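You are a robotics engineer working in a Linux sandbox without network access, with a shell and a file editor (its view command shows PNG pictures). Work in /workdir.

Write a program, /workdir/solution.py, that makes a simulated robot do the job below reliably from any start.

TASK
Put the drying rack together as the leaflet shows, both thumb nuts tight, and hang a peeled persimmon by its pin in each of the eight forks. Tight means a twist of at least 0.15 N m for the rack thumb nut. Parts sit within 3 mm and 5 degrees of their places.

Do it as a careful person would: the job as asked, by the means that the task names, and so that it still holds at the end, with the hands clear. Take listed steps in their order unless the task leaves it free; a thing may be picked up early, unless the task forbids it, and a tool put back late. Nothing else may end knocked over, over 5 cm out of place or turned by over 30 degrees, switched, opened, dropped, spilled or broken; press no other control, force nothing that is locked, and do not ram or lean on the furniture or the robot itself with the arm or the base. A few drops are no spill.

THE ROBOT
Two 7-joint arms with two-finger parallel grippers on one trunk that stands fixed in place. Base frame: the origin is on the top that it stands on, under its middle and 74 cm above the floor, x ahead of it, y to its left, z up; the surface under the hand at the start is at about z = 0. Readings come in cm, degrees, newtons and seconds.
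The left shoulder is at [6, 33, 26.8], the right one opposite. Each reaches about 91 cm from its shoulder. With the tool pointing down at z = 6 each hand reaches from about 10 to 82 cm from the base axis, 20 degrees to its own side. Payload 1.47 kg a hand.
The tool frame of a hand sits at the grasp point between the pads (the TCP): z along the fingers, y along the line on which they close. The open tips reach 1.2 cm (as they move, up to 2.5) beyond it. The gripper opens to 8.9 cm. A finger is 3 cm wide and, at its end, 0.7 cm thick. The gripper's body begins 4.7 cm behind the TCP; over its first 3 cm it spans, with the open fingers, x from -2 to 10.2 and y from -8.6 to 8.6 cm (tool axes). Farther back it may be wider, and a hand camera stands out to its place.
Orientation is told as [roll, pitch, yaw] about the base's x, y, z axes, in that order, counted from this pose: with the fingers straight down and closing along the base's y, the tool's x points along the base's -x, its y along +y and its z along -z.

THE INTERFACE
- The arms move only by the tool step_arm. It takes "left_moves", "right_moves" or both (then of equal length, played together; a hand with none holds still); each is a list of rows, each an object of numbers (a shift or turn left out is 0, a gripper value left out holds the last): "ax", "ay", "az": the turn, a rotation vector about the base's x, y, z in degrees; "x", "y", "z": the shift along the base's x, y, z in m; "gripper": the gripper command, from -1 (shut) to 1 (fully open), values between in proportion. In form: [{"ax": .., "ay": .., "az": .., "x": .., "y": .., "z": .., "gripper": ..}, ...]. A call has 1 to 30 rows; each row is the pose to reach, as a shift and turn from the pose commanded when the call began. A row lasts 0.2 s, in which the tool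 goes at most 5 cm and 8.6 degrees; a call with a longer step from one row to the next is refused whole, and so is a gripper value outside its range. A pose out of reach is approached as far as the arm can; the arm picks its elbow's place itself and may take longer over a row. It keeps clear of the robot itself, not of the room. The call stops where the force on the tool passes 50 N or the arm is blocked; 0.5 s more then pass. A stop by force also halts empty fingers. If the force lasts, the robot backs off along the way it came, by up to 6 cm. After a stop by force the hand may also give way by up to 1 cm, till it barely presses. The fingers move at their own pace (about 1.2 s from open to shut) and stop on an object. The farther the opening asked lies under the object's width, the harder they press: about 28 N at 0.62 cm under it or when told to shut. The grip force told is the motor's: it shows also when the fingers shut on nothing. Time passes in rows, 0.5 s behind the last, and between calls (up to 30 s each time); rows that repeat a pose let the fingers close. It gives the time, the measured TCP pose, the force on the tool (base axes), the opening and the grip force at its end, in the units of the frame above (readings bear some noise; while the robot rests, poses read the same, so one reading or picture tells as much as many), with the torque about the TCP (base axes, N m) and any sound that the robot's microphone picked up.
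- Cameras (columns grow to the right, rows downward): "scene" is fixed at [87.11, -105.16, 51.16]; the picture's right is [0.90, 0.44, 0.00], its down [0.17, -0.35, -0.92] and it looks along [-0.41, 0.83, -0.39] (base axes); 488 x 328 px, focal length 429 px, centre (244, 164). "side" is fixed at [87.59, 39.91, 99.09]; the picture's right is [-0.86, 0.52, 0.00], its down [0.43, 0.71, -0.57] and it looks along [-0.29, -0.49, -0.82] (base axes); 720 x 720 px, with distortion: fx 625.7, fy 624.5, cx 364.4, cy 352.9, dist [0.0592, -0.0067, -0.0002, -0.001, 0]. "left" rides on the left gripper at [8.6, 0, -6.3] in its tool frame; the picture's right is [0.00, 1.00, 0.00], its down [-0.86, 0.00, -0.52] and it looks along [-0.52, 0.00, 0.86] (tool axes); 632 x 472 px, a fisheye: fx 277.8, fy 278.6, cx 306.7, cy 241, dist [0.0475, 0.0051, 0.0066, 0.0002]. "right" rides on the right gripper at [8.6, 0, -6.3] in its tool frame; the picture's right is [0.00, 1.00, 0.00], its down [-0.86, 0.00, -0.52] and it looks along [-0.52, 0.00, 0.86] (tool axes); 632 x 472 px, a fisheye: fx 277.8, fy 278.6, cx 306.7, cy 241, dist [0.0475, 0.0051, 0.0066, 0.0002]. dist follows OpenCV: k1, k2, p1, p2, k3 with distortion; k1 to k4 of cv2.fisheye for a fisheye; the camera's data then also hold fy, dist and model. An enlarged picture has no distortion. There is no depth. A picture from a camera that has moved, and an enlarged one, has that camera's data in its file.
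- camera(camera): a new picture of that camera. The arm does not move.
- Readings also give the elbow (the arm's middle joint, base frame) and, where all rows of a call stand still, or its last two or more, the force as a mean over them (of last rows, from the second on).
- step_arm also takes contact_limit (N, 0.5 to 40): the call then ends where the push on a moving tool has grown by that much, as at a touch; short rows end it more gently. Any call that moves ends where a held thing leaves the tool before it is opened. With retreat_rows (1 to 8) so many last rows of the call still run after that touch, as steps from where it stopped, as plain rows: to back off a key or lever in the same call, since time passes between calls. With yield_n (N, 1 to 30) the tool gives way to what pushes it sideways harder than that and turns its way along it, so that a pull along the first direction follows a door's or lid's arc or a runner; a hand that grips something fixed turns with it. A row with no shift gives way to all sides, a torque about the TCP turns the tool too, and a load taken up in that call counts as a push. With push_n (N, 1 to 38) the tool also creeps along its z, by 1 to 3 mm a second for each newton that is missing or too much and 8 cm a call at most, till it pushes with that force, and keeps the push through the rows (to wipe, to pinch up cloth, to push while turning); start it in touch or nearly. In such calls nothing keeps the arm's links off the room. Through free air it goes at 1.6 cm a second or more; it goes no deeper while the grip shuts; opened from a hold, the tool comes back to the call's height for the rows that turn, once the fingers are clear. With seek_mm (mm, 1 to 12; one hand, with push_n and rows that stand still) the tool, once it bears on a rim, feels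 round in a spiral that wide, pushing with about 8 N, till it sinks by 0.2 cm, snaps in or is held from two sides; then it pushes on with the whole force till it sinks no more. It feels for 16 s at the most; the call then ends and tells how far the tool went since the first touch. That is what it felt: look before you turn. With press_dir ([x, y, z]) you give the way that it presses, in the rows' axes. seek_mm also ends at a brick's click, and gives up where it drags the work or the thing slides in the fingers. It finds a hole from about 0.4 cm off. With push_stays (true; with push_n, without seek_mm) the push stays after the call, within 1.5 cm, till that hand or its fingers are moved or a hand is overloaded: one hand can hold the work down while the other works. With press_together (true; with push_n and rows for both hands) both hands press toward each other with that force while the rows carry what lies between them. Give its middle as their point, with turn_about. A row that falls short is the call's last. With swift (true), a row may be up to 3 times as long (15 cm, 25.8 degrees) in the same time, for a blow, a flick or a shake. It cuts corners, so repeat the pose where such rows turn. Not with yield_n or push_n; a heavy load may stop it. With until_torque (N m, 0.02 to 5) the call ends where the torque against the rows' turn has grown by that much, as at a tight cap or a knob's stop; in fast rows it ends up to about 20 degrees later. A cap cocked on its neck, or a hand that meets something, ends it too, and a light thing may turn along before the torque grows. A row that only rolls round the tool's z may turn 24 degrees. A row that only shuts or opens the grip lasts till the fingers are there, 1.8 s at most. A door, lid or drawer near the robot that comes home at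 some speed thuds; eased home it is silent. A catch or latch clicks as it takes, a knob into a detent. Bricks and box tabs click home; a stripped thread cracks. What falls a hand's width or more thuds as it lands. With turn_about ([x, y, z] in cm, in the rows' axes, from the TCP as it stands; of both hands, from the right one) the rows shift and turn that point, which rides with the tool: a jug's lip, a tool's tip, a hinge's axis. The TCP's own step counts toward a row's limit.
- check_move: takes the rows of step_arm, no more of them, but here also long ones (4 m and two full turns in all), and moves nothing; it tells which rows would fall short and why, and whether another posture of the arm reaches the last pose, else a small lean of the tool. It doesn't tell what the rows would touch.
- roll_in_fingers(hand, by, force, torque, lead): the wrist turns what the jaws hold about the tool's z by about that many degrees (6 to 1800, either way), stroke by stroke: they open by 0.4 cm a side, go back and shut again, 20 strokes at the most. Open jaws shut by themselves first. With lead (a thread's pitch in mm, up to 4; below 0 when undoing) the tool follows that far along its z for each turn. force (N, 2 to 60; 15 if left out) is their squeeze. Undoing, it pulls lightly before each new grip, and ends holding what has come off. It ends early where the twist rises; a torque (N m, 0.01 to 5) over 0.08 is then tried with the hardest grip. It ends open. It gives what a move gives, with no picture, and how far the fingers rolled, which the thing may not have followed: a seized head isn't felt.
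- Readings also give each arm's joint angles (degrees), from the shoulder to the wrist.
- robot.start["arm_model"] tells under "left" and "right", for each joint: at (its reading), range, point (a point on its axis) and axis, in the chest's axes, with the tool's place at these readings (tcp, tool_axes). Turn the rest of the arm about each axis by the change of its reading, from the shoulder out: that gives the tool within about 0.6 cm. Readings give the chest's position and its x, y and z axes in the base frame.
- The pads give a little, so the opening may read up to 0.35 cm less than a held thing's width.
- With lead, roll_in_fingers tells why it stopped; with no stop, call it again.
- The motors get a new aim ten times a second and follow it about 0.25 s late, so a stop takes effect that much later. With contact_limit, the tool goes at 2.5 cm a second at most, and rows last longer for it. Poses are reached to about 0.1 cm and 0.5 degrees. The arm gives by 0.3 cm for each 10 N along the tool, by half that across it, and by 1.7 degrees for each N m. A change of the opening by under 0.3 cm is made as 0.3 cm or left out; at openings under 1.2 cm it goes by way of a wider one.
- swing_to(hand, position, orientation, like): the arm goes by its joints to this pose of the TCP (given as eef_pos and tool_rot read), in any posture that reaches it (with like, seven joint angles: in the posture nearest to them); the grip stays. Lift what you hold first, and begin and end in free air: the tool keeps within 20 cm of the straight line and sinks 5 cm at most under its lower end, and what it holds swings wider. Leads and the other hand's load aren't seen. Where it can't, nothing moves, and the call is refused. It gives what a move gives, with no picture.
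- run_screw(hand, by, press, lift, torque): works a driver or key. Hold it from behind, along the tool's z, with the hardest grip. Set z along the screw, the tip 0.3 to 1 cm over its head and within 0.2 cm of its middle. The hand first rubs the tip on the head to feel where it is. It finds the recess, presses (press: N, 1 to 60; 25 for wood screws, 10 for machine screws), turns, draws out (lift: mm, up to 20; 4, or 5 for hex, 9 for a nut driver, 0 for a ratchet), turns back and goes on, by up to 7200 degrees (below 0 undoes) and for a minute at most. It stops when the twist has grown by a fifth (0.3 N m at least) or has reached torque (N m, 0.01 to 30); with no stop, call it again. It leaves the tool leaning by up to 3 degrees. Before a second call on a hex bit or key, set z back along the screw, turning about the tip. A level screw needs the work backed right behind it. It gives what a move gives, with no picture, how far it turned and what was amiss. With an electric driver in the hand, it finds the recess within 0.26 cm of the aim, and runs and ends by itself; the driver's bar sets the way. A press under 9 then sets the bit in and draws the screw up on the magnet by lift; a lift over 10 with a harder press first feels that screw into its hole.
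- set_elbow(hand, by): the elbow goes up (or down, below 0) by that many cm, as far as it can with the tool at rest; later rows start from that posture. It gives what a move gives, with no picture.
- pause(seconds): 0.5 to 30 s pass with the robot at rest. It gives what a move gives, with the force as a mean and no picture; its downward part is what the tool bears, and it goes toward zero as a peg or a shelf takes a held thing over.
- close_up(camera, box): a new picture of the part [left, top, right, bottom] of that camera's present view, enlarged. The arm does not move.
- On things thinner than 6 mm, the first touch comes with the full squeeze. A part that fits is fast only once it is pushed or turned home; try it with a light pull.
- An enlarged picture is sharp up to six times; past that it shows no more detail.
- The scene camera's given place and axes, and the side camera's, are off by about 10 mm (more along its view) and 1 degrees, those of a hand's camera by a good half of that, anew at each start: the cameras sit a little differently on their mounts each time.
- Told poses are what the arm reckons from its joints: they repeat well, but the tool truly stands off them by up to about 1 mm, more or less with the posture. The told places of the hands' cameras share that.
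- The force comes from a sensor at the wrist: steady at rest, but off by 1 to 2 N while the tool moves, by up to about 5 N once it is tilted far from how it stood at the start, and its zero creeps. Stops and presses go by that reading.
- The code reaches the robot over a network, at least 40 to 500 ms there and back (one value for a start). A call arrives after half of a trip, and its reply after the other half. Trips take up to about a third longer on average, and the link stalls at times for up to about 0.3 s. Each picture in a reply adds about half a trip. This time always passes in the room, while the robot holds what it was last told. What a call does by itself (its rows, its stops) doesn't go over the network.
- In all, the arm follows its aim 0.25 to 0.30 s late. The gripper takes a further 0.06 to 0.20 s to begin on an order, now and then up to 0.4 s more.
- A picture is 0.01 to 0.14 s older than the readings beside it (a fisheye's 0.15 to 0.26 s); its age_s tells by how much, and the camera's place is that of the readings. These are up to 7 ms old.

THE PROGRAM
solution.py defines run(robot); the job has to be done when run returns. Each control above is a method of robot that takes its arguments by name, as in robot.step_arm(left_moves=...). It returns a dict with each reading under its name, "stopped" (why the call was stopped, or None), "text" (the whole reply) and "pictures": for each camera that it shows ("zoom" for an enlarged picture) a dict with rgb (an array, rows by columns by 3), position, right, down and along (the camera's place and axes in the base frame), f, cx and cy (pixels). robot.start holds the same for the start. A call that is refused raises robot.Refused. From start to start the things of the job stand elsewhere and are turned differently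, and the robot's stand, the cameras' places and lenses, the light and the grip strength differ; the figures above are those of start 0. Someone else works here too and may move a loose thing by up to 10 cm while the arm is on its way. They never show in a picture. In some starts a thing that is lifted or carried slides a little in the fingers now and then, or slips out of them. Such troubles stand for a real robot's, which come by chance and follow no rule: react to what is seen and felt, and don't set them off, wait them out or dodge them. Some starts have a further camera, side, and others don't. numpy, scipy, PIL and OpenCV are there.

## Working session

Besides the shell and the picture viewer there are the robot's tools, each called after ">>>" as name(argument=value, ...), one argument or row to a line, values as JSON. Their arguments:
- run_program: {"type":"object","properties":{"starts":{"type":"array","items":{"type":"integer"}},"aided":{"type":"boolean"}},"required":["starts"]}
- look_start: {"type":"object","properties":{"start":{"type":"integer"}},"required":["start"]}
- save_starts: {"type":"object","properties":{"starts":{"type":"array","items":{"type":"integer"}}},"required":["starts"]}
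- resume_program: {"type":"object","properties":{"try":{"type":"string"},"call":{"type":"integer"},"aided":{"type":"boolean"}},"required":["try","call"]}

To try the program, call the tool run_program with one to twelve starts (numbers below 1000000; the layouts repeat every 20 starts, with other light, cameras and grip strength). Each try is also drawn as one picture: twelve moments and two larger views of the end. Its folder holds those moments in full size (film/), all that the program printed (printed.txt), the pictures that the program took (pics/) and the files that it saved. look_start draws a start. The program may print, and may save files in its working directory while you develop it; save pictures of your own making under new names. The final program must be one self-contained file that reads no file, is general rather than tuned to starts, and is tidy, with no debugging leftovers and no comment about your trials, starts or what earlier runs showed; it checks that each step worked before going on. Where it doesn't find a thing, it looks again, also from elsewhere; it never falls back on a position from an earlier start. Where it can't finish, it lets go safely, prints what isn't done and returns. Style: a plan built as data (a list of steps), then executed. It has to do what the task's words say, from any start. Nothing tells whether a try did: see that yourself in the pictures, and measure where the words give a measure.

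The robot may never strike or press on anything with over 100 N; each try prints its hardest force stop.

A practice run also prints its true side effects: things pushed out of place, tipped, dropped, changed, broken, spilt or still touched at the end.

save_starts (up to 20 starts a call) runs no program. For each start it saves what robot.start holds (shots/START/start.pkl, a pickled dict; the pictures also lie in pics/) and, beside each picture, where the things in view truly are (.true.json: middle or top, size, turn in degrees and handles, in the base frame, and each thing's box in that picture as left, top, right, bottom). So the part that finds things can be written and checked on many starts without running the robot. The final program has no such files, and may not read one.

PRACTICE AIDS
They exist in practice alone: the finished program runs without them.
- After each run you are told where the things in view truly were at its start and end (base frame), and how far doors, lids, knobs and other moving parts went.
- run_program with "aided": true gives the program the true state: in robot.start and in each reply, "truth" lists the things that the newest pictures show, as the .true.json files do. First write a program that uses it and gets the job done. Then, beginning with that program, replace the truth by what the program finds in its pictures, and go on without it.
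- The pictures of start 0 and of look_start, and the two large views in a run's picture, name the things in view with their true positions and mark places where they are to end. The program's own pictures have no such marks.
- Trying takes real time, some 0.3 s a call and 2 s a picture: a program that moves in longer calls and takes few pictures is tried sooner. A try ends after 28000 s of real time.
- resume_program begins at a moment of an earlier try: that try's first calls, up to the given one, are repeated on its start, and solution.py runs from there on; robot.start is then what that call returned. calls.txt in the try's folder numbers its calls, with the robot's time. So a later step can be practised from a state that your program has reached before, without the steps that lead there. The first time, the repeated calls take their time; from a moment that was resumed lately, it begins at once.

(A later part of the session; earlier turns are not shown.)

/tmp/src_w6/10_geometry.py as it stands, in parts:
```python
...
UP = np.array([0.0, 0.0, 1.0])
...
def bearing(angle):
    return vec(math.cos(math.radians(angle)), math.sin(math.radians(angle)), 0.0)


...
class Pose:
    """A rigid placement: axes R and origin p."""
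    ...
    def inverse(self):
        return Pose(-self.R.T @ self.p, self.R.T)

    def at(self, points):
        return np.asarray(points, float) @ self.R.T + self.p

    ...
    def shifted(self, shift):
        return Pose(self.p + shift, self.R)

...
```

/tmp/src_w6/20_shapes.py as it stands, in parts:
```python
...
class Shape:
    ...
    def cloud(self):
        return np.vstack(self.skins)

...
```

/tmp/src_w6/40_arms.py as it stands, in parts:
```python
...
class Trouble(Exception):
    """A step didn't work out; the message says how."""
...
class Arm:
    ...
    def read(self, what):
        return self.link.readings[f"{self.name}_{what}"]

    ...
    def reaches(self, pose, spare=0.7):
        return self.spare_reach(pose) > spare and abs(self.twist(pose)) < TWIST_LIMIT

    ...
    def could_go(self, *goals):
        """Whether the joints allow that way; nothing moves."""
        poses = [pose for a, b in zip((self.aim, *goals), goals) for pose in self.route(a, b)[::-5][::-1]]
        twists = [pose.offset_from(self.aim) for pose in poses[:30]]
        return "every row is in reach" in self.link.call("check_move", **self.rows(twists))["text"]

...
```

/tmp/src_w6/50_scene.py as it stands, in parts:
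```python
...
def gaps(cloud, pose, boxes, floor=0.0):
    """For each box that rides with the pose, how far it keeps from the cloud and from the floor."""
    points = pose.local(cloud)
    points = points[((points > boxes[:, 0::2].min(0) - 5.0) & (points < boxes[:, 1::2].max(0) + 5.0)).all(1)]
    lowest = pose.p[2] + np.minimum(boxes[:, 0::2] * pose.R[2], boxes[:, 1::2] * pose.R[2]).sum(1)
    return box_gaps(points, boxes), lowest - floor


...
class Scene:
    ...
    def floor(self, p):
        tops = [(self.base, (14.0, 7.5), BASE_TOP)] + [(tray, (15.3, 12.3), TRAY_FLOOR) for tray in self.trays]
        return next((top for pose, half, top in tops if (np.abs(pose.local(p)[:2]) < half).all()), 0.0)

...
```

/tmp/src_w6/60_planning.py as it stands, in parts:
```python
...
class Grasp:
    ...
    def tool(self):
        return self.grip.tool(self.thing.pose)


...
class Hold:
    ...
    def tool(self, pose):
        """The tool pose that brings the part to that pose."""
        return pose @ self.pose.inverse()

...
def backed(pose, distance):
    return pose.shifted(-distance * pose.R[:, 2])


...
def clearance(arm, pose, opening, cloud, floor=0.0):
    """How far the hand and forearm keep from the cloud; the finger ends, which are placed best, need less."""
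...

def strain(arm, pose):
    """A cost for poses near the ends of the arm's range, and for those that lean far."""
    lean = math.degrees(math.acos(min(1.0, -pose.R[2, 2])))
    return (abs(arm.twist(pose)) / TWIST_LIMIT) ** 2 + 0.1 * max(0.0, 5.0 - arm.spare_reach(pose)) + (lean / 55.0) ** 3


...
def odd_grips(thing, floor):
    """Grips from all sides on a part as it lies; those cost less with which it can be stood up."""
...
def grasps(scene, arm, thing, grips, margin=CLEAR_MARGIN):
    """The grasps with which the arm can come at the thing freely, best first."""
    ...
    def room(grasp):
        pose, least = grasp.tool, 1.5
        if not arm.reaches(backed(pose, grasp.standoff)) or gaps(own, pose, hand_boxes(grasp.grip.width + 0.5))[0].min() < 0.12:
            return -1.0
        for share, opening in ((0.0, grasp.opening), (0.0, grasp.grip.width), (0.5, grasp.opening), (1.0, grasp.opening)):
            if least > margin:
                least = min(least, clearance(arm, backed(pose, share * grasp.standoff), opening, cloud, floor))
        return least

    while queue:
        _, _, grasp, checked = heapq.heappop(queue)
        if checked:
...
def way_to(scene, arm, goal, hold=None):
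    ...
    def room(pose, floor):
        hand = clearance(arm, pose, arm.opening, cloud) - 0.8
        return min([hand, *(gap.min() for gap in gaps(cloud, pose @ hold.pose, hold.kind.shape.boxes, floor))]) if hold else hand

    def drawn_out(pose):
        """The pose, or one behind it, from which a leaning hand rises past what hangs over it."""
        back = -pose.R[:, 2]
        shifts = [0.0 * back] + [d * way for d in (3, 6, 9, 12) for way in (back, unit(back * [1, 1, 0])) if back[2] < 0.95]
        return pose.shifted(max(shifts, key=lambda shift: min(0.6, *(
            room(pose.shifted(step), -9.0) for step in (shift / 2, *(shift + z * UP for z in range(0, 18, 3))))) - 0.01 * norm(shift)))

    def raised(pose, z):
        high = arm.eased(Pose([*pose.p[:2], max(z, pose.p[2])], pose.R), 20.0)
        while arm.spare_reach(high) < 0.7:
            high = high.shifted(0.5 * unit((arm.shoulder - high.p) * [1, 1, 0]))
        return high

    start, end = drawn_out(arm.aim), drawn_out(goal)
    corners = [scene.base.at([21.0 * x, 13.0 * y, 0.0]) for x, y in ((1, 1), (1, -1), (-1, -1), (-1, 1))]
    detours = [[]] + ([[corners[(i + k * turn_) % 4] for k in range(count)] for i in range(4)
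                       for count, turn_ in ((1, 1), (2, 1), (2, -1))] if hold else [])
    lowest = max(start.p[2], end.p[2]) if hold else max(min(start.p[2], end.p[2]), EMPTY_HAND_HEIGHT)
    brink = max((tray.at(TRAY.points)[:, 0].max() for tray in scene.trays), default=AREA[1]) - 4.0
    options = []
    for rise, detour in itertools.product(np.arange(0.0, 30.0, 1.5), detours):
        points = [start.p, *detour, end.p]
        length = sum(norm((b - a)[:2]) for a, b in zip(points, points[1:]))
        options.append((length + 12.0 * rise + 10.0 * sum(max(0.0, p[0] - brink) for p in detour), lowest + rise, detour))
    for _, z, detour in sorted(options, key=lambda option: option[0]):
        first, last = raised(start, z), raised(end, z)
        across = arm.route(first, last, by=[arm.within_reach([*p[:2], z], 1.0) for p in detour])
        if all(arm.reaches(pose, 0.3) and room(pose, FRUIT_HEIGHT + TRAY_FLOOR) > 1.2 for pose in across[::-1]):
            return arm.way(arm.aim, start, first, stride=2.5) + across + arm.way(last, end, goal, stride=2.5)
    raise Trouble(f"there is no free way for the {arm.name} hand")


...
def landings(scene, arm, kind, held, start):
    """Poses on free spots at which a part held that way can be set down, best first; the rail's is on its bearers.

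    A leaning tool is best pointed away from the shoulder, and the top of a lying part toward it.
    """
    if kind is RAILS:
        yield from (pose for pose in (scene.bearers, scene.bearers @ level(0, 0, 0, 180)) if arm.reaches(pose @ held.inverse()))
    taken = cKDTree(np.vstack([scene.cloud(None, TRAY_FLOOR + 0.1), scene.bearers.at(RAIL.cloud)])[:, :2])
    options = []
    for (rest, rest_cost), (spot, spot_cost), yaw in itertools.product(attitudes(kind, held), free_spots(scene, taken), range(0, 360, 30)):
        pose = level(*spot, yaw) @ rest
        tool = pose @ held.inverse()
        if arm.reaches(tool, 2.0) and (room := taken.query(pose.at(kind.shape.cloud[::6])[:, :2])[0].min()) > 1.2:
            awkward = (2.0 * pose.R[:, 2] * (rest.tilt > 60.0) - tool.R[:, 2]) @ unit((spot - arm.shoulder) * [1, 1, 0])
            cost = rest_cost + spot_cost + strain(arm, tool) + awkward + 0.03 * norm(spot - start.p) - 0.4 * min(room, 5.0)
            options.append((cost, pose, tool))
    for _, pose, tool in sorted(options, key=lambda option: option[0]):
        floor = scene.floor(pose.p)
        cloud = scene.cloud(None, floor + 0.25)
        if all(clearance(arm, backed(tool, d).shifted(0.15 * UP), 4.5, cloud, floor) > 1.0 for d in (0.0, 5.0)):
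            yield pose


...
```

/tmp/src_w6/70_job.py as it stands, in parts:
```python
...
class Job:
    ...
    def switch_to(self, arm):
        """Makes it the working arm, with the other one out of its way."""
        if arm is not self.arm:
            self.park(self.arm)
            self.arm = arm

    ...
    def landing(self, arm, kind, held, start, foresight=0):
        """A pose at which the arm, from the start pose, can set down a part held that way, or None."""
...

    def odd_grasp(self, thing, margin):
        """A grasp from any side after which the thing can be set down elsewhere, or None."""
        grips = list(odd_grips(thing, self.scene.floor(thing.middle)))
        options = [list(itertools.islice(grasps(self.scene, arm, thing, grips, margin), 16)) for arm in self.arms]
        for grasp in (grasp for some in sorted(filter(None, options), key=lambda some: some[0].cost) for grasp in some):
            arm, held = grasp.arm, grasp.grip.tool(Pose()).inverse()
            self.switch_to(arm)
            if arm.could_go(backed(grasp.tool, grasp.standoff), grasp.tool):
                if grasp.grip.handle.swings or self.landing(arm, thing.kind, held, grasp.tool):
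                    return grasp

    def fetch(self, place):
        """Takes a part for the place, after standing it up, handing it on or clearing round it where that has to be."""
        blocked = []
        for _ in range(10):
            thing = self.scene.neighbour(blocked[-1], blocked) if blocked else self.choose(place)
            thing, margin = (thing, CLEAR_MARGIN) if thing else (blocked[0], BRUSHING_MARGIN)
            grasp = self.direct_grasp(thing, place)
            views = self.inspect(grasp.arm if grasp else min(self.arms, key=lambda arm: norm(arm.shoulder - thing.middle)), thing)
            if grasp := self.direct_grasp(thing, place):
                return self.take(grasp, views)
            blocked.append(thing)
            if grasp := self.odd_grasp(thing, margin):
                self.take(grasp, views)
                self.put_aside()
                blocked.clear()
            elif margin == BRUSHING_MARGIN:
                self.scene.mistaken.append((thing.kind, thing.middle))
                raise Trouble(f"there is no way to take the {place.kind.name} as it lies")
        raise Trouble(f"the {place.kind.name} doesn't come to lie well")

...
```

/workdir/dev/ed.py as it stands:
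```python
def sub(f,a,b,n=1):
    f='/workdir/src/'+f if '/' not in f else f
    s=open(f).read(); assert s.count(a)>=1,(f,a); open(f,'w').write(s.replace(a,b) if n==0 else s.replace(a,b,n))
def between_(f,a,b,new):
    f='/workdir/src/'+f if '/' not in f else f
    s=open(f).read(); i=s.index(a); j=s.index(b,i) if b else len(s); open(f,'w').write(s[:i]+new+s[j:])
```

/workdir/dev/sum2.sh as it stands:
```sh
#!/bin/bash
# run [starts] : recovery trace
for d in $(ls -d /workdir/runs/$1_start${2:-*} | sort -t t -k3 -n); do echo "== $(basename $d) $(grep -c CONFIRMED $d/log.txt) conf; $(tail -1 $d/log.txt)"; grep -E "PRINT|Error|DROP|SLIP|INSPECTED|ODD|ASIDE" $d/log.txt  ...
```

```bash
cd /workdir; cat > /tmp/e1.py <<'E'
exec(open('/workdir/dev/ed.py').read())
J='/workdir/src/70_job.py'; P='/workdir/src/60_planning.py'
sub(P,'''def strain(arm, pose):''','''def way_up(arm, pose, room):
    """The pose, or one near it, from which the hand rises past what hangs over it; and whether that way is free.

    room(pose) tells how far the hand keeps from things. A way no tighter than the pose itself counts as free.
    """
    ways = [-pose.R[:, 2], *(bearing(yaw) for yaw in range(0, 360, 45))]
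    here = room(pose) - 0.1
    best = (-np.inf, pose)
    for distance, way in [(0.0, UP), *itertools.product((3.0, 6.0, 9.0, 12.0), ways)]:
        out, least = pose.shifted(distance * way), min(here, 1.2)
        steps = [pose.shifted(d * way) for d in np.arange(1.5, distance + 0.1, 1.5)] + [out.shifted(z * UP) for z in range(2, 17, 2)]
        if distance == 0.0 or arm.reaches(out, 0.3):
            for step in steps:
                least = min(least, room(step)) if least > best[0] else least
            best = max(best, (least, out), key=lambda option: option[0])
        if best[0] >= min(here, 1.2):
            break
    return best[1], best[0] >= min(here, 0.5)


def strain(arm, pose):''')
between_(P,'''        hand = clearance(arm, pose, arm.opening, cloud) - 0.8''','    def raised(pose, z):','''        hand = clearance(arm, pose, arm.opening, cloud)
        return min([hand, *(gap.min() + 0.8 for gap in gaps(cloud, pose @ hold.pose, hold.kind.shape.boxes, floor))]) if hold else hand

''')
sub(P,'''    start, end = drawn_out(arm.aim), drawn_out(goal)
''','''    (start, _), (end, free) = (way_up(arm, pose, lambda pose: room(pose, -9.0)) for pose in (arm.aim, goal))
    if not free:
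        raise Trouble(f"there is no free way down for the {arm.name} hand")
''')
sub(P,"TRAY_FLOOR) > 1.2 for pose","TRAY_FLOOR) > 2.0 for pose")
sub(P,'''cloud, floor))
        return least
''','''cloud, floor))
        crowd = np.vstack([cloud, own])
        free = least > margin and way_up(arm, backed(pose, grasp.standoff), lambda step: clearance(arm, step, grasp.opening, crowd))[1]
        return least if free else -1.0
''')
sub(P,'''        if all(clearance(arm, backed(tool, d).shifted(0.15 * UP), 4.5, cloud, floor) > 1.0 for d in (0.0, 5.0)):
            yield pose''','''
        def room(step):
            return clearance(arm, step.shifted(0.15 * UP), 4.5, cloud, floor)

        if min(room(tool), room(backed(tool, 5.0))) > 1.0 and way_up(arm, backed(tool, 3.0), room)[1]:
            yield pose''')
sub(P,"(room := taken.query(pose.at(kind.shape.cloud[::6])[:, :2])[0].min()) > 1.2:","(gap := taken.query(pose.at(kind.shape.cloud[::6])[:, :2])[0].min()) > 1.2:")
sub(P,"0.4 * min(room, 5.0)","0.4 * min(gap, 5.0)")
between_(J,'    def odd_grasp(','    def fetch(','''    def odd_grasp(self, thing, margin):
        """A grasp from any side after which the thing can be set down elsewhere, as upright as may be; or None."""
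        grips = list(odd_grips(thing, self.scene.floor(thing.middle)))
        options = [list(itertools.islice(grasps(self.scene, arm, thing, grips, margin), 16)) for arm in self.arms]
        second_best = None
        for grasp in (grasp for some in sorted(filter(None, options), key=lambda some: some[0].cost) for grasp in some):
            arm, grip = grasp.arm, grasp.grip
            self.switch_to(arm)
            if arm.could_go(backed(grasp.tool, grasp.standoff), grasp.tool):
                pose = Pose() if grip.handle.swings else self.landing(arm, thing.kind, grip.tool(Pose()).inverse(), grasp.tool)
                if pose and pose.tilt < grip.rest_tilt + 5.0 and (not second_best or pose.tilt < thing.pose.tilt - 15.0):
                    return grasp
                second_best = second_best or pose and grasp
        return second_best

''')
E
python3 /tmp/e1.py; for s in 30 33 38 41; do W=120 dev/sum2.sh 027 $s 400 | grep -vE "INSPECTED|ASIDE|ODD [lr]" | awk '{k=$0; sub(/^[0-9]+ /,"",k); if(!(seen[k]++>0)) print}' | sed -E 's/ base \[.*//' | paste -sd'|' | cut -c1-1500; done
```

```text
== 027_start30 23 conf; 1039 real 1310 cpu 200|59 DROP post [ 44.1 -22.6 14.9]|473 DROP pers [ 45.9 -19.1 10.8]|608 DROP pers [ 67.6 -22.3 16.8]|645 SLIP [[42.94, 45.97, 35.08], [37.14, -21.31, 21.1]]|645 fork 4: the right hand was stopped: the held thing left the tool|687 SLIP [[42.89, 45.97, 35.07], [43.02, 16.43, 15.27]]|744 DROP pers [ 45.3 -26.1 16.9]|772 DROP pers [ 44.4 -25.7 16.8]|832 DROP pers [43.3 12.8 16.9]|886 DROP pers [45.3 13.2 16.8]|1039 The rack is built and all eight perss hang in it.
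== 027_start33 21 conf; 1693 real 2565 cpu 550|66 DROP post [ 59.4 -17.5 14.8]|134 a post at the first socket: the fingers met something at the post|552 DROP nut [47.8 -5.4 17.9]|749 DROP pers [51.6 4. 12.3]|792 DROP pers [43. 11. 11.9]|825 DROP pers [ 72.2 -13.5 19.9]|857 DROP pers [73. -5.7 15.3]|955 DROP pers [64.7 1.7 15.3]|982 fork 1: the pers isn't where it was seen|1083 DROP pers [ 40.3 -11.7 11.5]|1319 fork 8: no loose pers is to be seen|1340 fork 8: the left hand fell short of its goal|1394 fork 8: the pers isn't where it was seen|1631 a last look at fork 8: the pers isn't where it was seen|1677 a last look at fork 8: no loose pers is to be seen|1693 Not done: the pers at fork 8.
== 027_start38 22 conf; 1952 real 2734 cpu 586|59 DROP post [ 44.5 -19.7 14.8]|171 DROP rail [58.2 25.3 17.6]|201 DROP rail [54.3 -2.3 17.5]|271 DROP nut [42.5 2.9 17.9]|339 a tight nut on the first stud: the fingers met something at the nut|445 a tight nut on the first stud: the nut has moved|652 a tight nut on the first stud: the left hand fell short of its goal|696 DROP nut [41. 18.4 10.6]|736 DROP nut [45.8 -4.1 18. ]|881 ODD none 0.55|1028 DROP pers [ 48.8 -25.8 10.8]|1057 DROP pers [ 49.7 -29.1 16.8]|1139 DROP pers [ 62. -20.1 10.8]|1325 DROP pers [51. 9. 16.8]|1362 fork 7: the fingers met something at the pers|1424 DROP pers [49.1 12.7 16.8]|1833 DROP pers [62.1 -3.7 19.8]|1952 The rack is built and all eight perss hang in it.
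== 027_start41 23 conf; 774 real 1395 cpu 301|59 DROP post [ 38.2 -32.5 14.8]|224 DROP rail [54.8 4.1 17.3]|261 DROP rail [52.7 0.6 19.1]|551 DROP pers [ 61.3 -33.8 10.7]|774 The rack is built and all eight perss hang in it.
```

```bash
cd /workdir; W=100 dev/sum2.sh 027 38 400 | awk '($1>=271 && $1<=700) || ($1>=1424 && $1<=1833)' | sed -E 's/ sup \[[^]]*\]//; s/ true.*//; s/INSPECTED/I/; s/a tight nut on the first stud//' | paste -sd'|' | cut -c1-4200
```

```text
271 DROP nut [42.5 2.9 17.9] base [-7.4 12.3 16.7]|295 I l nut [34.3 10.7 1.3] t90|303 ODD l w1.9 lean 30 pitch 90 cost 6.3|319 ASIDE [46. 6.5 1.3] t90|328 I l nut [45.9 6.5 1.4] t90|332 ODD r w2.6 lean 30 pitch 60 cost 3.0|339 : the fingers met something at the nut|369 I l nut [45.9 6.5 1.4] t90|373 ODD r w2.6 lean 30 pitch 60 cost 4.3|380 : the fingers met something at the nut|410 I l nut [45.9 6.5 1.3] t90|412 ODD l w1.9 lean 15 pitch 90 cost 5.1|426 ASIDE [41.5 20. 1.8] t90|439 I l nut [41.4 20.1 1.9] t90|441 ODD l w2.6 lean 60 pitch 30 cost 2.2|445 : the nut has moved|473 I l nut [41.4 20.1 1.9] t90|476 ODD l w2.6 lean 60 pitch 30 cost 3.7|480 : the nut has moved|508 I l nut [41.4 20. 1.9] t90|510 ODD l w2.6 lean 0 pitch 90 cost 4.0|525 ASIDE [40. 27.5 1.8] t90|534 I l nut [39.9 27.5 1.9] t90|540 ODD l w2.6 lean 0 pitch 90 cost 4.0|555 ASIDE [50.5 23. 1.8] t90|564 I l nut [50.5 22.9 1.9] t90|572 ODD r w2.6 lean 15 pitch 75 cost 4.1|588 ASIDE [ 56.5 -20.5 1.3] t90|598 I r nut [ 56.6 -20.5 1.3] t90|600 ODD r w2.6 lean 0 pitch 90 cost 4.0|614 ASIDE [ 47.5 -29.5 1.8] t90|623 I r nut [ 47.6 -29.5 1.8] t90|631 ODD l w2.6 lean 30 pitch 60 cost 5.1|647 ASIDE [40. 3.5 1.3] t90|652 : the left hand fell short of its goal|679 I l nut [40.1 3.5 1.4] t90|683 ODD r w2.6 lean 30 pitch 60 cost 2.3|696 DROP nut [41. 18.4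 10.6] base [-3.3 26.5 9.8]|1424 DROP pers [49.1 12.7 16.8] base [ 2.2 19.2 14.6]|1450 I l pers [46.3 19.9 3.2] t117|1451 ODD l w1.6 lean 0 pitch 117 cost 0.5|1457 fork 7: the fingers met something at the pers|1481 I l pers [46.4 19.8 3.2] t117|1482 ODD l w1.6 lean 15 pitch 102 cost 1.8|1489 fork 7: the fingers met something at the pers|1513 I l pers [46.3 19.9 3.2] t117|1514 ODD l w1.6 lean 15 pitch 102 cost 3.3|1521 fork 7: the fingers met something at the pers|1547 I l pers [46.4 19.8 3.2] t117|1548 ODD l w1.6 lean 0 pitch 117 cost 5.0|1554 fork 7: the fingers met something at the pers|1578 I l pers [46.4 19.8 3.2] t117|1579 ODD l w1.6 lean 15 pitch 102 cost 6.3|1586 fork 7: the fingers met something at the pers|1613 I l pers [46.4 19.8 3.2] t117|1614 ODD l w1.6 lean 15 pitch 102 cost 7.8|1621 fork 7: the fingers met something at the pers|1648 I l pers [46.4 19.9 3.2] t117|1649 ODD l w1.6 lean 15 pitch 102 cost 9.3|1656 fork 7: the fingers met something at the pers|1680 I l pers [46.4 19.8 3.2] t117|1681 ODD l w1.6 lean 15 pitch 102 cost 10.8|1688 fork 7: the fingers met something at the pers|1712 I l pers [46.3 19.8 3.2] t117|1713 ODD l w1.6 lean 15 pitch 102 cost 12.3|1720 fork 7: the fingers met something at the pers|1744 I l pers [46.4 19.8 3.2] t117|1745 ODD l w1.6 lean 15 pitch 102 cost 13.8|1752 fork 7: the fingers met something at the pers|1776 I l pers [46.4 19.8 3.2] t117|1777 ODD l w1.6 lean 15 pitch 102 cost 15.3|1784 fork 7: the fingers met something at the pers|1794 I l pers [46.4 19.8 3.2] t117|1798 ODD r w5.0 lean 15 pitch 102 cost 16.5|1815 ASIDE [ 64. -19. 2.8] t40|1833 DROP pers [62.1 -3.7 19.8] base [ 8.6 -0.8 17.6]
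```

```bash
cd /workdir; ls; wc -l src/*; diff -r src /tmp/src_w6 | head -150
```

```text
__pycache__
dev
pics
runs
shots
solution.py
src
start0
    19 src/00_head.py
    95 src/10_geometry.py
   122 src/20_shapes.py
    95 src/25_parts.py
   267 src/30_views.py
   133 src/35_overhead.py
   146 src/37_kinds.py
    85 src/38_recognise.py
   260 src/40_arms.py
   195 src/50_scene.py
   280 src/60_planning.py
   523 src/70_job.py
    65 src/80_plan.py
  2285 total
diff -r src/25_parts.py /tmp/src_w6/25_parts.py
7c7
< FORK_PLACES, FORK_TOP, FORK_SEAT = (-12.0, -4.0, 4.0, 12.0), 0.5, 4.55
---
> FORK_PLACES, FORK_TOP, FORK_LIP, FORK_SEAT, FORK_TIP = (-12.0, -4.0, 4.0, 12.0), 0.5, 0.75, 4.55, 6.1
9c9
< FRUIT_HEIGHT, FRUIT_SHOULDER, FRUIT_MIDDLE = 6.5, 4.5, 2.2
---
> FRUIT_HEIGHT, FRUIT_SHOULDER, FRUIT_MIDDLE, FRUIT_RADIUS = 6.5, 4.5, 2.2, 2.65
diff -r src/30_views.py /tmp/src_w6/30_views.py
62a63,66
>     def on_level(self, pixels, z):
>         rays, eye = self.rays(pixels), self.eye.p
>         return eye + rays * (z - eye[2]) / np.minimum(rays[..., 2:], -1e-3)
> 
diff -r src/60_planning.py /tmp/src_w6/60_planning.py
60,79d59
< def way_up(arm, pose, room):
<     """The pose, or one near it, from which the hand rises past what hangs over it; and whether that way is free.
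< 
<     room(pose) tells how far the hand keeps from things. A way no tighter than the pose itself counts as free.
<     """
<     ways = [-pose.R[:, 2], *(bearing(yaw) for yaw in range(0, 360, 45))]
<     here = room(pose) - 0.1
<     best = (-np.inf, pose)
<     for distance, way in [(0.0, UP), *itertools.product((3.0, 6.0, 9.0, 12.0), ways)]:
<         out, least = pose.shifted(distance * way), min(here, 1.2)
<         steps = [pose.shifted(d * way) for d in np.arange(1.5, distance + 0.1, 1.5)] + [out.shifted(z * UP) for z in range(2, 17, 2)]
<         if distance == 0.0 or arm.reaches(out, 0.3):
<             for step in steps:
<                 least = min(least, room(step)) if least > best[0] else least
<             best = max(best, (least, out), key=lambda option: option[0])
<         if best[0] >= min(here, 1.2):
<             break
<     return best[1], best[0] >= min(here, 0.5)
< 
< 
137,139c117
<         crowd = np.vstack([cloud, own])
<         free = least > margin and way_up(arm, backed(pose, grasp.standoff), lambda step: clearance(arm, step, grasp.opening, crowd))[1]
<         return least if free else -1.0
---
>         return least
176,177c154,162
<         hand = clearance(arm, pose, arm.opening, cloud)
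<         return min([hand, *(gap.min() + 0.8 for gap in gaps(cloud, pose @ hold.pose, hold.kind.shape.boxes, floor))]) if hold else hand
---
>         hand = clearance(arm, pose, arm.opening, cloud) - 0.8
>         return min([hand, *(gap.min() for gap in gaps(cloud, pose @ hold.pose, hold.kind.shape.boxes, floor))]) if hold else hand
> 
>     def drawn_out(pose):
>         """The pose, or one behind it, from which a leaning hand rises past what hangs over it."""
>         back = -pose.R[:, 2]
>         shifts = [0.0 * back] + [d * way for d in (3, 6, 9, 12) for way in (back, unit(back * [1, 1, 0])) if back[2] < 0.95]
>         return pose.shifted(max(shifts, key=lambda shift: min(0.6, *(
>             room(pose.shifted(step), -9.0) for step in (shift / 2, *(shift + z * UP for z in range(0, 18, 3))))) - 0.01 * norm(shift)))
185,187c170
<     (start, _), (end, free) = (way_up(arm, pose, lambda pose: room(pose, -9.0)) for pose in (arm.aim, goal))
<     if not free:
<         raise Trouble(f"there is no free way down for the {arm.name} hand")
---
>     start, end = drawn_out(arm.aim), drawn_out(goal)
201c184
<         if all(arm.reaches(pose, 0.3) and room(pose, FRUIT_HEIGHT + TRAY_FLOOR) > 2.0 for pose in across[::-1]):
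---
>         if all(arm.reaches(pose, 0.3) and room(pose, FRUIT_HEIGHT + TRAY_FLOOR) > 1.2 for pose in across[::-1]):
235c218
<         if arm.reaches(tool, 2.0) and (gap := taken.query(pose.at(kind.shape.cloud[::6])[:, :2])[0].min()) > 1.2:
---
>         if arm.reaches(tool, 2.0) and (room := taken.query(pose.at(kind.shape.cloud[::6])[:, :2])[0].min()) > 1.2:
237c220
<             cost = rest_cost + spot_cost + strain(arm, tool) + awkward + 0.03 * norm(spot - start.p) - 0.4 * min(gap, 5.0)
---
>             cost = rest_cost + spot_cost + strain(arm, tool) + awkward + 0.03 * norm(spot - start.p) - 0.4 * min(room, 5.0)
242,246c225
< 
<         def room(step):
<             return clearance(arm, step.shifted(0.15 * UP), 4.5, cloud, floor)
< 
<         if min(room(tool), room(backed(tool, 5.0))) > 1.0 and way_up(arm, backed(tool, 3.0), room)[1]:
---
>         if all(clearance(arm, backed(tool, d).shifted(0.15 * UP), 4.5, cloud, floor) > 1.0 for d in (0.0, 5.0)):
diff -r src/70_job.py /tmp/src_w6/70_job.py
247c247
<         """A grasp from any side after which the thing can be set down elsewhere, as upright as may be; or None."""
---
>         """A grasp from any side after which the thing can be set down elsewhere, or None."""
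250d249
<         second_best = None
252c251
<             arm, grip = grasp.arm, grasp.grip
---
>             arm, held = grasp.arm, grasp.grip.tool(Pose()).inverse()
255,256c254
<                 pose = Pose() if grip.handle.swings else self.landing(arm, thing.kind, grip.tool(Pose()).inverse(), grasp.tool)
<                 if pose and pose.tilt < grip.rest_tilt + 5.0 and (not second_best or pose.tilt < thing.pose.tilt - 15.0):
---
>                 if grasp.grip.handle.swings or self.landing(arm, thing.kind, held, grasp.tool):
258,259d255
<                 second_best = second_best or pose and grasp
<         return second_best
```

```bash
cd /workdir; cat src/60_planning.py
```

```text
# ------------------------------------------------------------------ planning

EMPTY_HAND_HEIGHT = 23.0
CLEAR_MARGIN, BRUSHING_MARGIN = 0.55, -0.45


@dataclass(eq=False)
class Grasp:
    """An arm's way to take a thing: the grip, the opening to come with, and how far off to start."""

    arm: Arm
    thing: Thing
    grip: Grip
    opening: float
    standoff: float
    cost: float

    @property
    def tool(self):
        return self.grip.tool(self.thing.pose)


@dataclass
class Hold:
    """A part in a hand: the grip it was taken with, its pose in the tool frame, and where it lay."""

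    arm: Arm
    kind: Kind
    grip: Grip
    pose: Pose
    origin: Pose

    def tool(self, pose):
        """The tool pose that brings the part to that pose."""
        return pose @ self.pose.inverse()

    @property
    def now(self):
        return self.arm.pose @ self.pose


def backed(pose, distance):
    return pose.shifted(-distance * pose.R[:, 2])


def clears_floor(pose, opening, floor):
    over = gaps(np.zeros((0, 3)), pose, hand_boxes(opening), floor)[1]
    return over[:2].min() > 0.1 and over[2:].min() > 0.5


def clearance(arm, pose, opening, cloud, floor=0.0):
    """How far the hand and forearm keep from the cloud; the finger ends, which are placed best, need less."""
    if not clears_floor(pose, opening, floor):
        return -1.0
    beside, forearm = gaps(cloud, pose, hand_boxes(opening))[0], arm.forearm(pose)
    arm_gap = min(np.linalg.norm(cloud[::3, None] - forearm, axis=2).min(initial=99.0), forearm[:, 2].min()) - ARM_RADIUS
    return min(beside[:2].min() + 0.4, beside[2:].min(), arm_gap)


def way_up(arm, pose, room):
    """The pose, or one near it, from which the hand rises past what hangs over it; and whether that way is free.

    room(pose) tells how far the hand keeps from things. A way no tighter than the pose itself counts as free.
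    """
    ways = [-pose.R[:, 2], *(bearing(yaw) for yaw in range(0, 360, 45))]
    here = room(pose) - 0.1
    best = (-np.inf, pose)
    for distance, way in [(0.0, UP), *itertools.product((3.0, 6.0, 9.0, 12.0), ways)]:
        out, least = pose.shifted(distance * way), min(here, 1.2)
        steps = [pose.shifted(d * way) for d in np.arange(1.5, distance + 0.1, 1.5)] + [out.shifted(z * UP) for z in range(2, 17, 2)]
        if distance == 0.0 or arm.reaches(out, 0.3):
            for step in steps:
                least = min(least, room(step)) if least > best[0] else least
            best = max(best, (least, out), key=lambda option: option[0])
        if best[0] >= min(here, 1.2):
            break
    return best[1], best[0] >= min(here, 0.5)


def strain(arm, pose):
    """A cost for poses near the ends of the arm's range, and for those that lean far."""
    lean = math.degrees(math.acos(min(1.0, -pose.R[2, 2])))
    return (abs(arm.twist(pose)) / TWIST_LIMIT) ** 2 + 0.1 * max(0.0, 5.0 - arm.spare_reach(pose)) + (lean / 55.0) ** 3


def attitudes(kind, held):
    """The ways of resting, with their costs, in which a part held that way can be set on a bare floor."""
    for landing, cost in kind.landings:
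        for roll in range(0, 360, max(kind.period, 30)) if landing.tilt > 1.0 else [0]:
            rest = landing @ level(0, 0, 0, roll)
            tool = rest @ held.inverse()
            if tool.R[2, 2] < -0.45 and abs(tool.R[2, 1]) < 0.3 and clears_floor(tool.shifted(0.1 * UP), 4.5, 0.0):
                yield rest, cost


def odd_grips(thing, floor):
    """Grips from all sides on a part as it lies; those cost less with which it can be stood up."""
    for handle in thing.kind.handles:
        across = thing.pose.R @ handle.across
        if abs(across[2]) > 0.75:
            continue
        for lean, side, shift, depth in itertools.product(range(-75, 76, 15), (1, -1), (0.0, -0.75, 0.75), handle.depths):
            along = turn(lean * across) @ unit(across[2] * across - UP)
            axes = np.stack([np.cross(side * across, along), side * across, along], 1)
            tips = Pose(thing.pose.at(handle.point) + axes @ [shift, 0.0, depth], axes)
            sunk = floor + 0.22 - tips.p[2] + 1.5 * abs(axes[2, 0]) + (handle.width / 2 + 1.3) * abs(across[2])
            if sunk < 0.2:
                grip = Grip(handle, thing.pose.inverse() @ tips.shifted(max(sunk, 0.0) * UP))
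                rests = attitudes(thing.kind, grip.tool(Pose()).inverse())
                rest, cost = (Pose(), 0.0) if handle.swings else next(rests, (thing.pose, 9.0))
                grip.cost = handle.cost + 0.5 * abs(shift) + handle.depths[0] - depth + 2.0 * abs(across[2]) + cost
                grip.rest_tilt = rest.tilt
                yield grip


def grasps(scene, arm, thing, grips, margin=CLEAR_MARGIN):
    """The grasps with which the arm can come at the thing freely, best first."""
    floor, own = scene.floor(thing.middle), thing.cloud
    cloud = scene.cloud(thing, floor + 0.25)
    queue, order = [], itertools.count()
    for grip in grips:
        pose = grip.tool(thing.pose)
        if pose.R[2, 2] < -0.24 and arm.reaches(pose):
            misses = sum(norm(pose.p - other.p) < 1.5 and (np.abs(np.diag(pose.R.T @ other.R)) > 0.95).all() for other in scene.missed)
            standoff = 1.2 + max(0.0, tip_reach(grip.width) - pose.local(own)[:, 2].min())
            for spare, cost in ((2.0, 0.0), (1.0, 0.6)):
                grasp = Grasp(arm, thing, grip, grip.width + spare, standoff, cost + grip.cost + 1.5 * misses + strain(arm, pose))
                heapq.heappush(queue, (grasp.cost, next(order), grasp, False))

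    def room(grasp):
        pose, least = grasp.tool, 1.5
        if not arm.reaches(backed(pose, grasp.standoff)) or gaps(own, pose, hand_boxes(grasp.grip.width + 0.5))[0].min() < 0.12:
            return -1.0
        for share, opening in ((0.0, grasp.opening), (0.0, grasp.grip.width), (0.5, grasp.opening), (1.0, grasp.opening)):
            if least > margin:
                least = min(least, clearance(arm, backed(pose, share * grasp.standoff), opening, cloud, floor))
        crowd = np.vstack([cloud, own])
        free = least > margin and way_up(arm, backed(pose, grasp.standoff), lambda step: clearance(arm, step, grasp.opening, crowd))[1]
        return least if free else -1.0

    while queue:
        _, _, grasp, checked = heapq.heappop(queue)
        if checked:
            yield grasp
        elif (free := room(grasp)) > margin:
            grasp.cost += 2.0 * (1.5 - free) + 10.0 * max(0.0, CLEAR_MARGIN - free)
            heapq.heappush(queue, (grasp.cost, next(order), grasp, True))


def vantage(scene, arm, shape, pose, but, height, earlier=()):
    """A tool pose, that high over a thing or higher, with a free view of it from another side than the earlier views."""
    points = pose.at(shape.cloud[::5])
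    middle, cloud, screens = points.mean(0), scene.cloud(None, 3.0), scene.screens(pose.p, but)
    options = []
    for rise, twist, aside in itertools.product((0.0, 4.0, 8.0, 14.0), range(-120, 121, 40), (0.0, 6.0, 12.0)):
        over = arm.posed([*middle[:2], points[:, 2].max() + height + rise], twist)
        tool = arm.posed(arm.within_reach(over.at([aside, 0.0, 0.0])), twist)
        sight = unit((tool @ arm.mount).p - middle)
        alike = sum(max(0.0, 1.0 - norm(between(sight, unit(view.eye.p - middle))) / 50.0) for view in earlier)
        options.append((0.1 * (rise + aside) + 0.3 * strain(arm, tool) + 3.0 * alike, tool))
    best = (np.inf, None)
    for cost, tool in sorted(options, key=lambda option: option[0]):
        if cost < best[0] and clearance(arm, tool, FULL_OPENING, cloud) > 2.5:
            shown = arm.outlook(tool).behind(screens + [(hand_screen(FULL_OPENING), tool)]).clear(points).mean()
            best = min(best, (cost + 4.0 * (1.0 - shown), tool), key=lambda option: option[0])
    if best[1] is None:
        raise Trouble("there is no room to look from")
    return best[1]


def way_to(scene, arm, goal, hold=None):
    """Poses that lead out, up, across, down and in to the goal; a part is carried low, and not along the table's edge."""
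    cloud = scene.cloud(None, 1.6)

    def room(pose, floor):
        hand = clearance(arm, pose, arm.opening, cloud)
        return min([hand, *(gap.min() + 0.8 for gap in gaps(cloud, pose @ hold.pose, hold.kind.shape.boxes, floor))]) if hold else hand

    def raised(pose, z):
        high = arm.eased(Pose([*pose.p[:2], max(z, pose.p[2])], pose.R), 20.0)
        while arm.spare_reach(high) < 0.7:
            high = high.shifted(0.5 * unit((arm.shoulder - high.p) * [1, 1, 0]))
        return high

    (start, _), (end, free) = (way_up(arm, pose, lambda pose: room(pose, -9.0)) for pose in (arm.aim, goal))
    if not free:
        raise Trouble(f"there is no free way down for the {arm.name} hand")
    corners = [scene.base.at([21.0 * x, 13.0 * y, 0.0]) for x, y in ((1, 1), (1, -1), (-1, -1), (-1, 1))]
    detours = [[]] + ([[corners[(i + k * turn_) % 4] for k in range(count)] for i in range(4)
                       for count, turn_ in ((1, 1), (2, 1), (2, -1))] if hold else [])
    lowest = max(start.p[2], end.p[2]) if hold else max(min(start.p[2], end.p[2]), EMPTY_HAND_HEIGHT)
    brink = max((tray.at(TRAY.points)[:, 0].max() for tray in scene.trays), default=AREA[1]) - 4.0
    options = []
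    for rise, detour in itertools.product(np.arange(0.0, 30.0, 1.5), detours):
        points = [start.p, *detour, end.p]
        length = sum(norm((b - a)[:2]) for a, b in zip(points, points[1:]))
        options.append((length + 12.0 * rise + 10.0 * sum(max(0.0, p[0] - brink) for p in detour), lowest + rise, detour))
    for _, z, detour in sorted(options, key=lambda option: option[0]):
        first, last = raised(start, z), raised(end, z)
        across = arm.route(first, last, by=[arm.within_reach([*p[:2], z], 1.0) for p in detour])
        if all(arm.reaches(pose, 0.3) and room(pose, FRUIT_HEIGHT + TRAY_FLOOR) > 2.0 for pose in across[::-1]):
            return arm.way(arm.aim, start, first, stride=2.5) + across + arm.way(last, end, goal, stride=2.5)
    raise Trouble(f"there is no free way for the {arm.name} hand")


def free_spots(scene, taken):
    """Level spots between the trays and in them, with costs for lying far from an arm, near the table's edge or by tall things."""
    outline = ConvexHull(np.vstack([pose.at(shape.cloud)[:, :2] for shape, pose in scene.solids() if shape in (TRAY, BASE)]))
    grid = np.array(list(itertools.product(np.arange(*AREA[:2], 1.5), np.arange(*AREA[2:], 1.5))))
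    depth, room = -(grid @ outline.equations[:, :2].T + outline.equations[:, 2]).max(1), taken.query(grid)[0]
    tall = np.vstack([scene.cloud(None, 8.0), scene.base.at([0.0, 0.0, RAIL_SEAT])])
    cramped = np.maximum(0.0, 8.5 - cKDTree(tall[:, :2]).query(grid)[0])
    spots = []
    for i in np.argsort(cramped - room):
        if depth[i] > 2.0 and room[i] > 2.5 and all(norm(grid[i] - other[:2]) > 3.0 for other, _ in spots):
            far = max(norm(grid[i] - shoulder[:2]) for shoulder in SHOULDERS.values())
            cost = 0.2 * max(0.0, far - 66.0) + 0.3 * max(0.0, 7.0 - depth[i]) + 1.5 * cramped[i]
            cost += 2.0 * sum(norm(grid[i] - spot[:2]) < 5.0 for spot in scene.tried_spots)
            spots.append((vec(*grid[i], scene.floor(vec(*grid[i], 0.0))), cost))
    return spots[:40]


def landings(scene, arm, kind, held, start):
    """Poses on free spots at which a part held that way can be set down, best first; the rail's is on its bearers.

    A leaning tool is best pointed away from the shoulder, and the top of a lying part toward it.
    """
    if kind is RAILS:
        yield from (pose for pose in (scene.bearers, scene.bearers @ level(0, 0, 0, 180)) if arm.reaches(pose @ held.inverse()))
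    taken = cKDTree(np.vstack([scene.cloud(None, TRAY_FLOOR + 0.1), scene.bearers.at(RAIL.cloud)])[:, :2])
    options = []
    for (rest, rest_cost), (spot, spot_cost), yaw in itertools.product(attitudes(kind, held), free_spots(scene, taken), range(0, 360, 30)):
        pose = level(*spot, yaw) @ rest
        tool = pose @ held.inverse()
        if arm.reaches(tool, 2.0) and (gap := taken.query(pose.at(kind.shape.cloud[::6])[:, :2])[0].min()) > 1.2:
            awkward = (2.0 * pose.R[:, 2] * (rest.tilt > 60.0) - tool.R[:, 2]) @ unit((spot - arm.shoulder) * [1, 1, 0])
            cost = rest_cost + spot_cost + strain(arm, tool) + awkward + 0.03 * norm(spot - start.p) - 0.4 * min(gap, 5.0)
            options.append((cost, pose, tool))
    for _, pose, tool in sorted(options, key=lambda option: option[0]):
        floor = scene.floor(pose.p)
        cloud = scene.cloud(None, floor + 0.25)

        def room(step):
            return clearance(arm, step.shifted(0.15 * UP), 4.5, cloud, floor)

        if min(room(tool), room(backed(tool, 5.0))) > 1.0 and way_up(arm, backed(tool, 3.0), room)[1]:
            yield pose


def leads_on(scene, arms, thing):
    """Whether the thing can be taken as it lies: from above if it stands, else so that it can be set down more upright."""
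    grips = thing.kind.top_grips
    if thing.pose.tilt > 20.5:
        grips = [grip for grip in odd_grips(thing, scene.floor(thing.middle)) if grip.rest_tilt < thing.pose.tilt - 15.0]
    return any(next(grasps(scene, arm, thing, grips), None) for arm in arms)


def seats(scene, arm, place, held):
    """The ways, in the base's frame, in which the arm can seat a part held that way, best first."""
    cloud, options = scene.cloud(None, 3.0), []
    for tool_yaw in place.kind.tool_yaws:
        yaw = Pose(R=tool_axes(tool_yaw) @ held.R).yaw
        seat = level(*place.seat, round(yaw / place.kind.period) * place.kind.period)
        halfway, outside = (scene.base @ seat.shifted(share * place.approach) @ held.inverse() for share in (0.5, 1.0))
        tool = arm.eased(outside, 2.0 * place.lean)
        if arm.reaches(tool) and arm.reaches(arm.eased(halfway, place.lean)) and clearance(arm, tool, 4.0, cloud) > 1.0:
            facing = tool.R[:, 0] @ scene.base.R @ unit(place.approach)
            options.append((strain(arm, tool) + 0.4 * facing, seat))
    return [seat for _, seat in sorted(options, key=lambda option: option[0])]


def effort(scene, arm, thing, place):
    """A cost for bringing the thing to the place with that arm."""
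    there = scene.base.at(place.seat + place.approach)
    lift = place.kind.top_grips[0].tool(Pose()).p
    at_thing, at_place = (arm.spare_reach(arm.posed(p + lift)) for p in (thing.pose.p + 5.0 * UP, there))
    return (norm((thing.middle - there)[:2]) + 4.0 * max(0.0, 6.0 - min(at_thing, at_place))
            + 1000.0 * (at_thing < 0.8) + 200.0 * (at_place < 0.8) + 100.0 * max(0.0, 0.25 - thing.merit) / 0.25)
```

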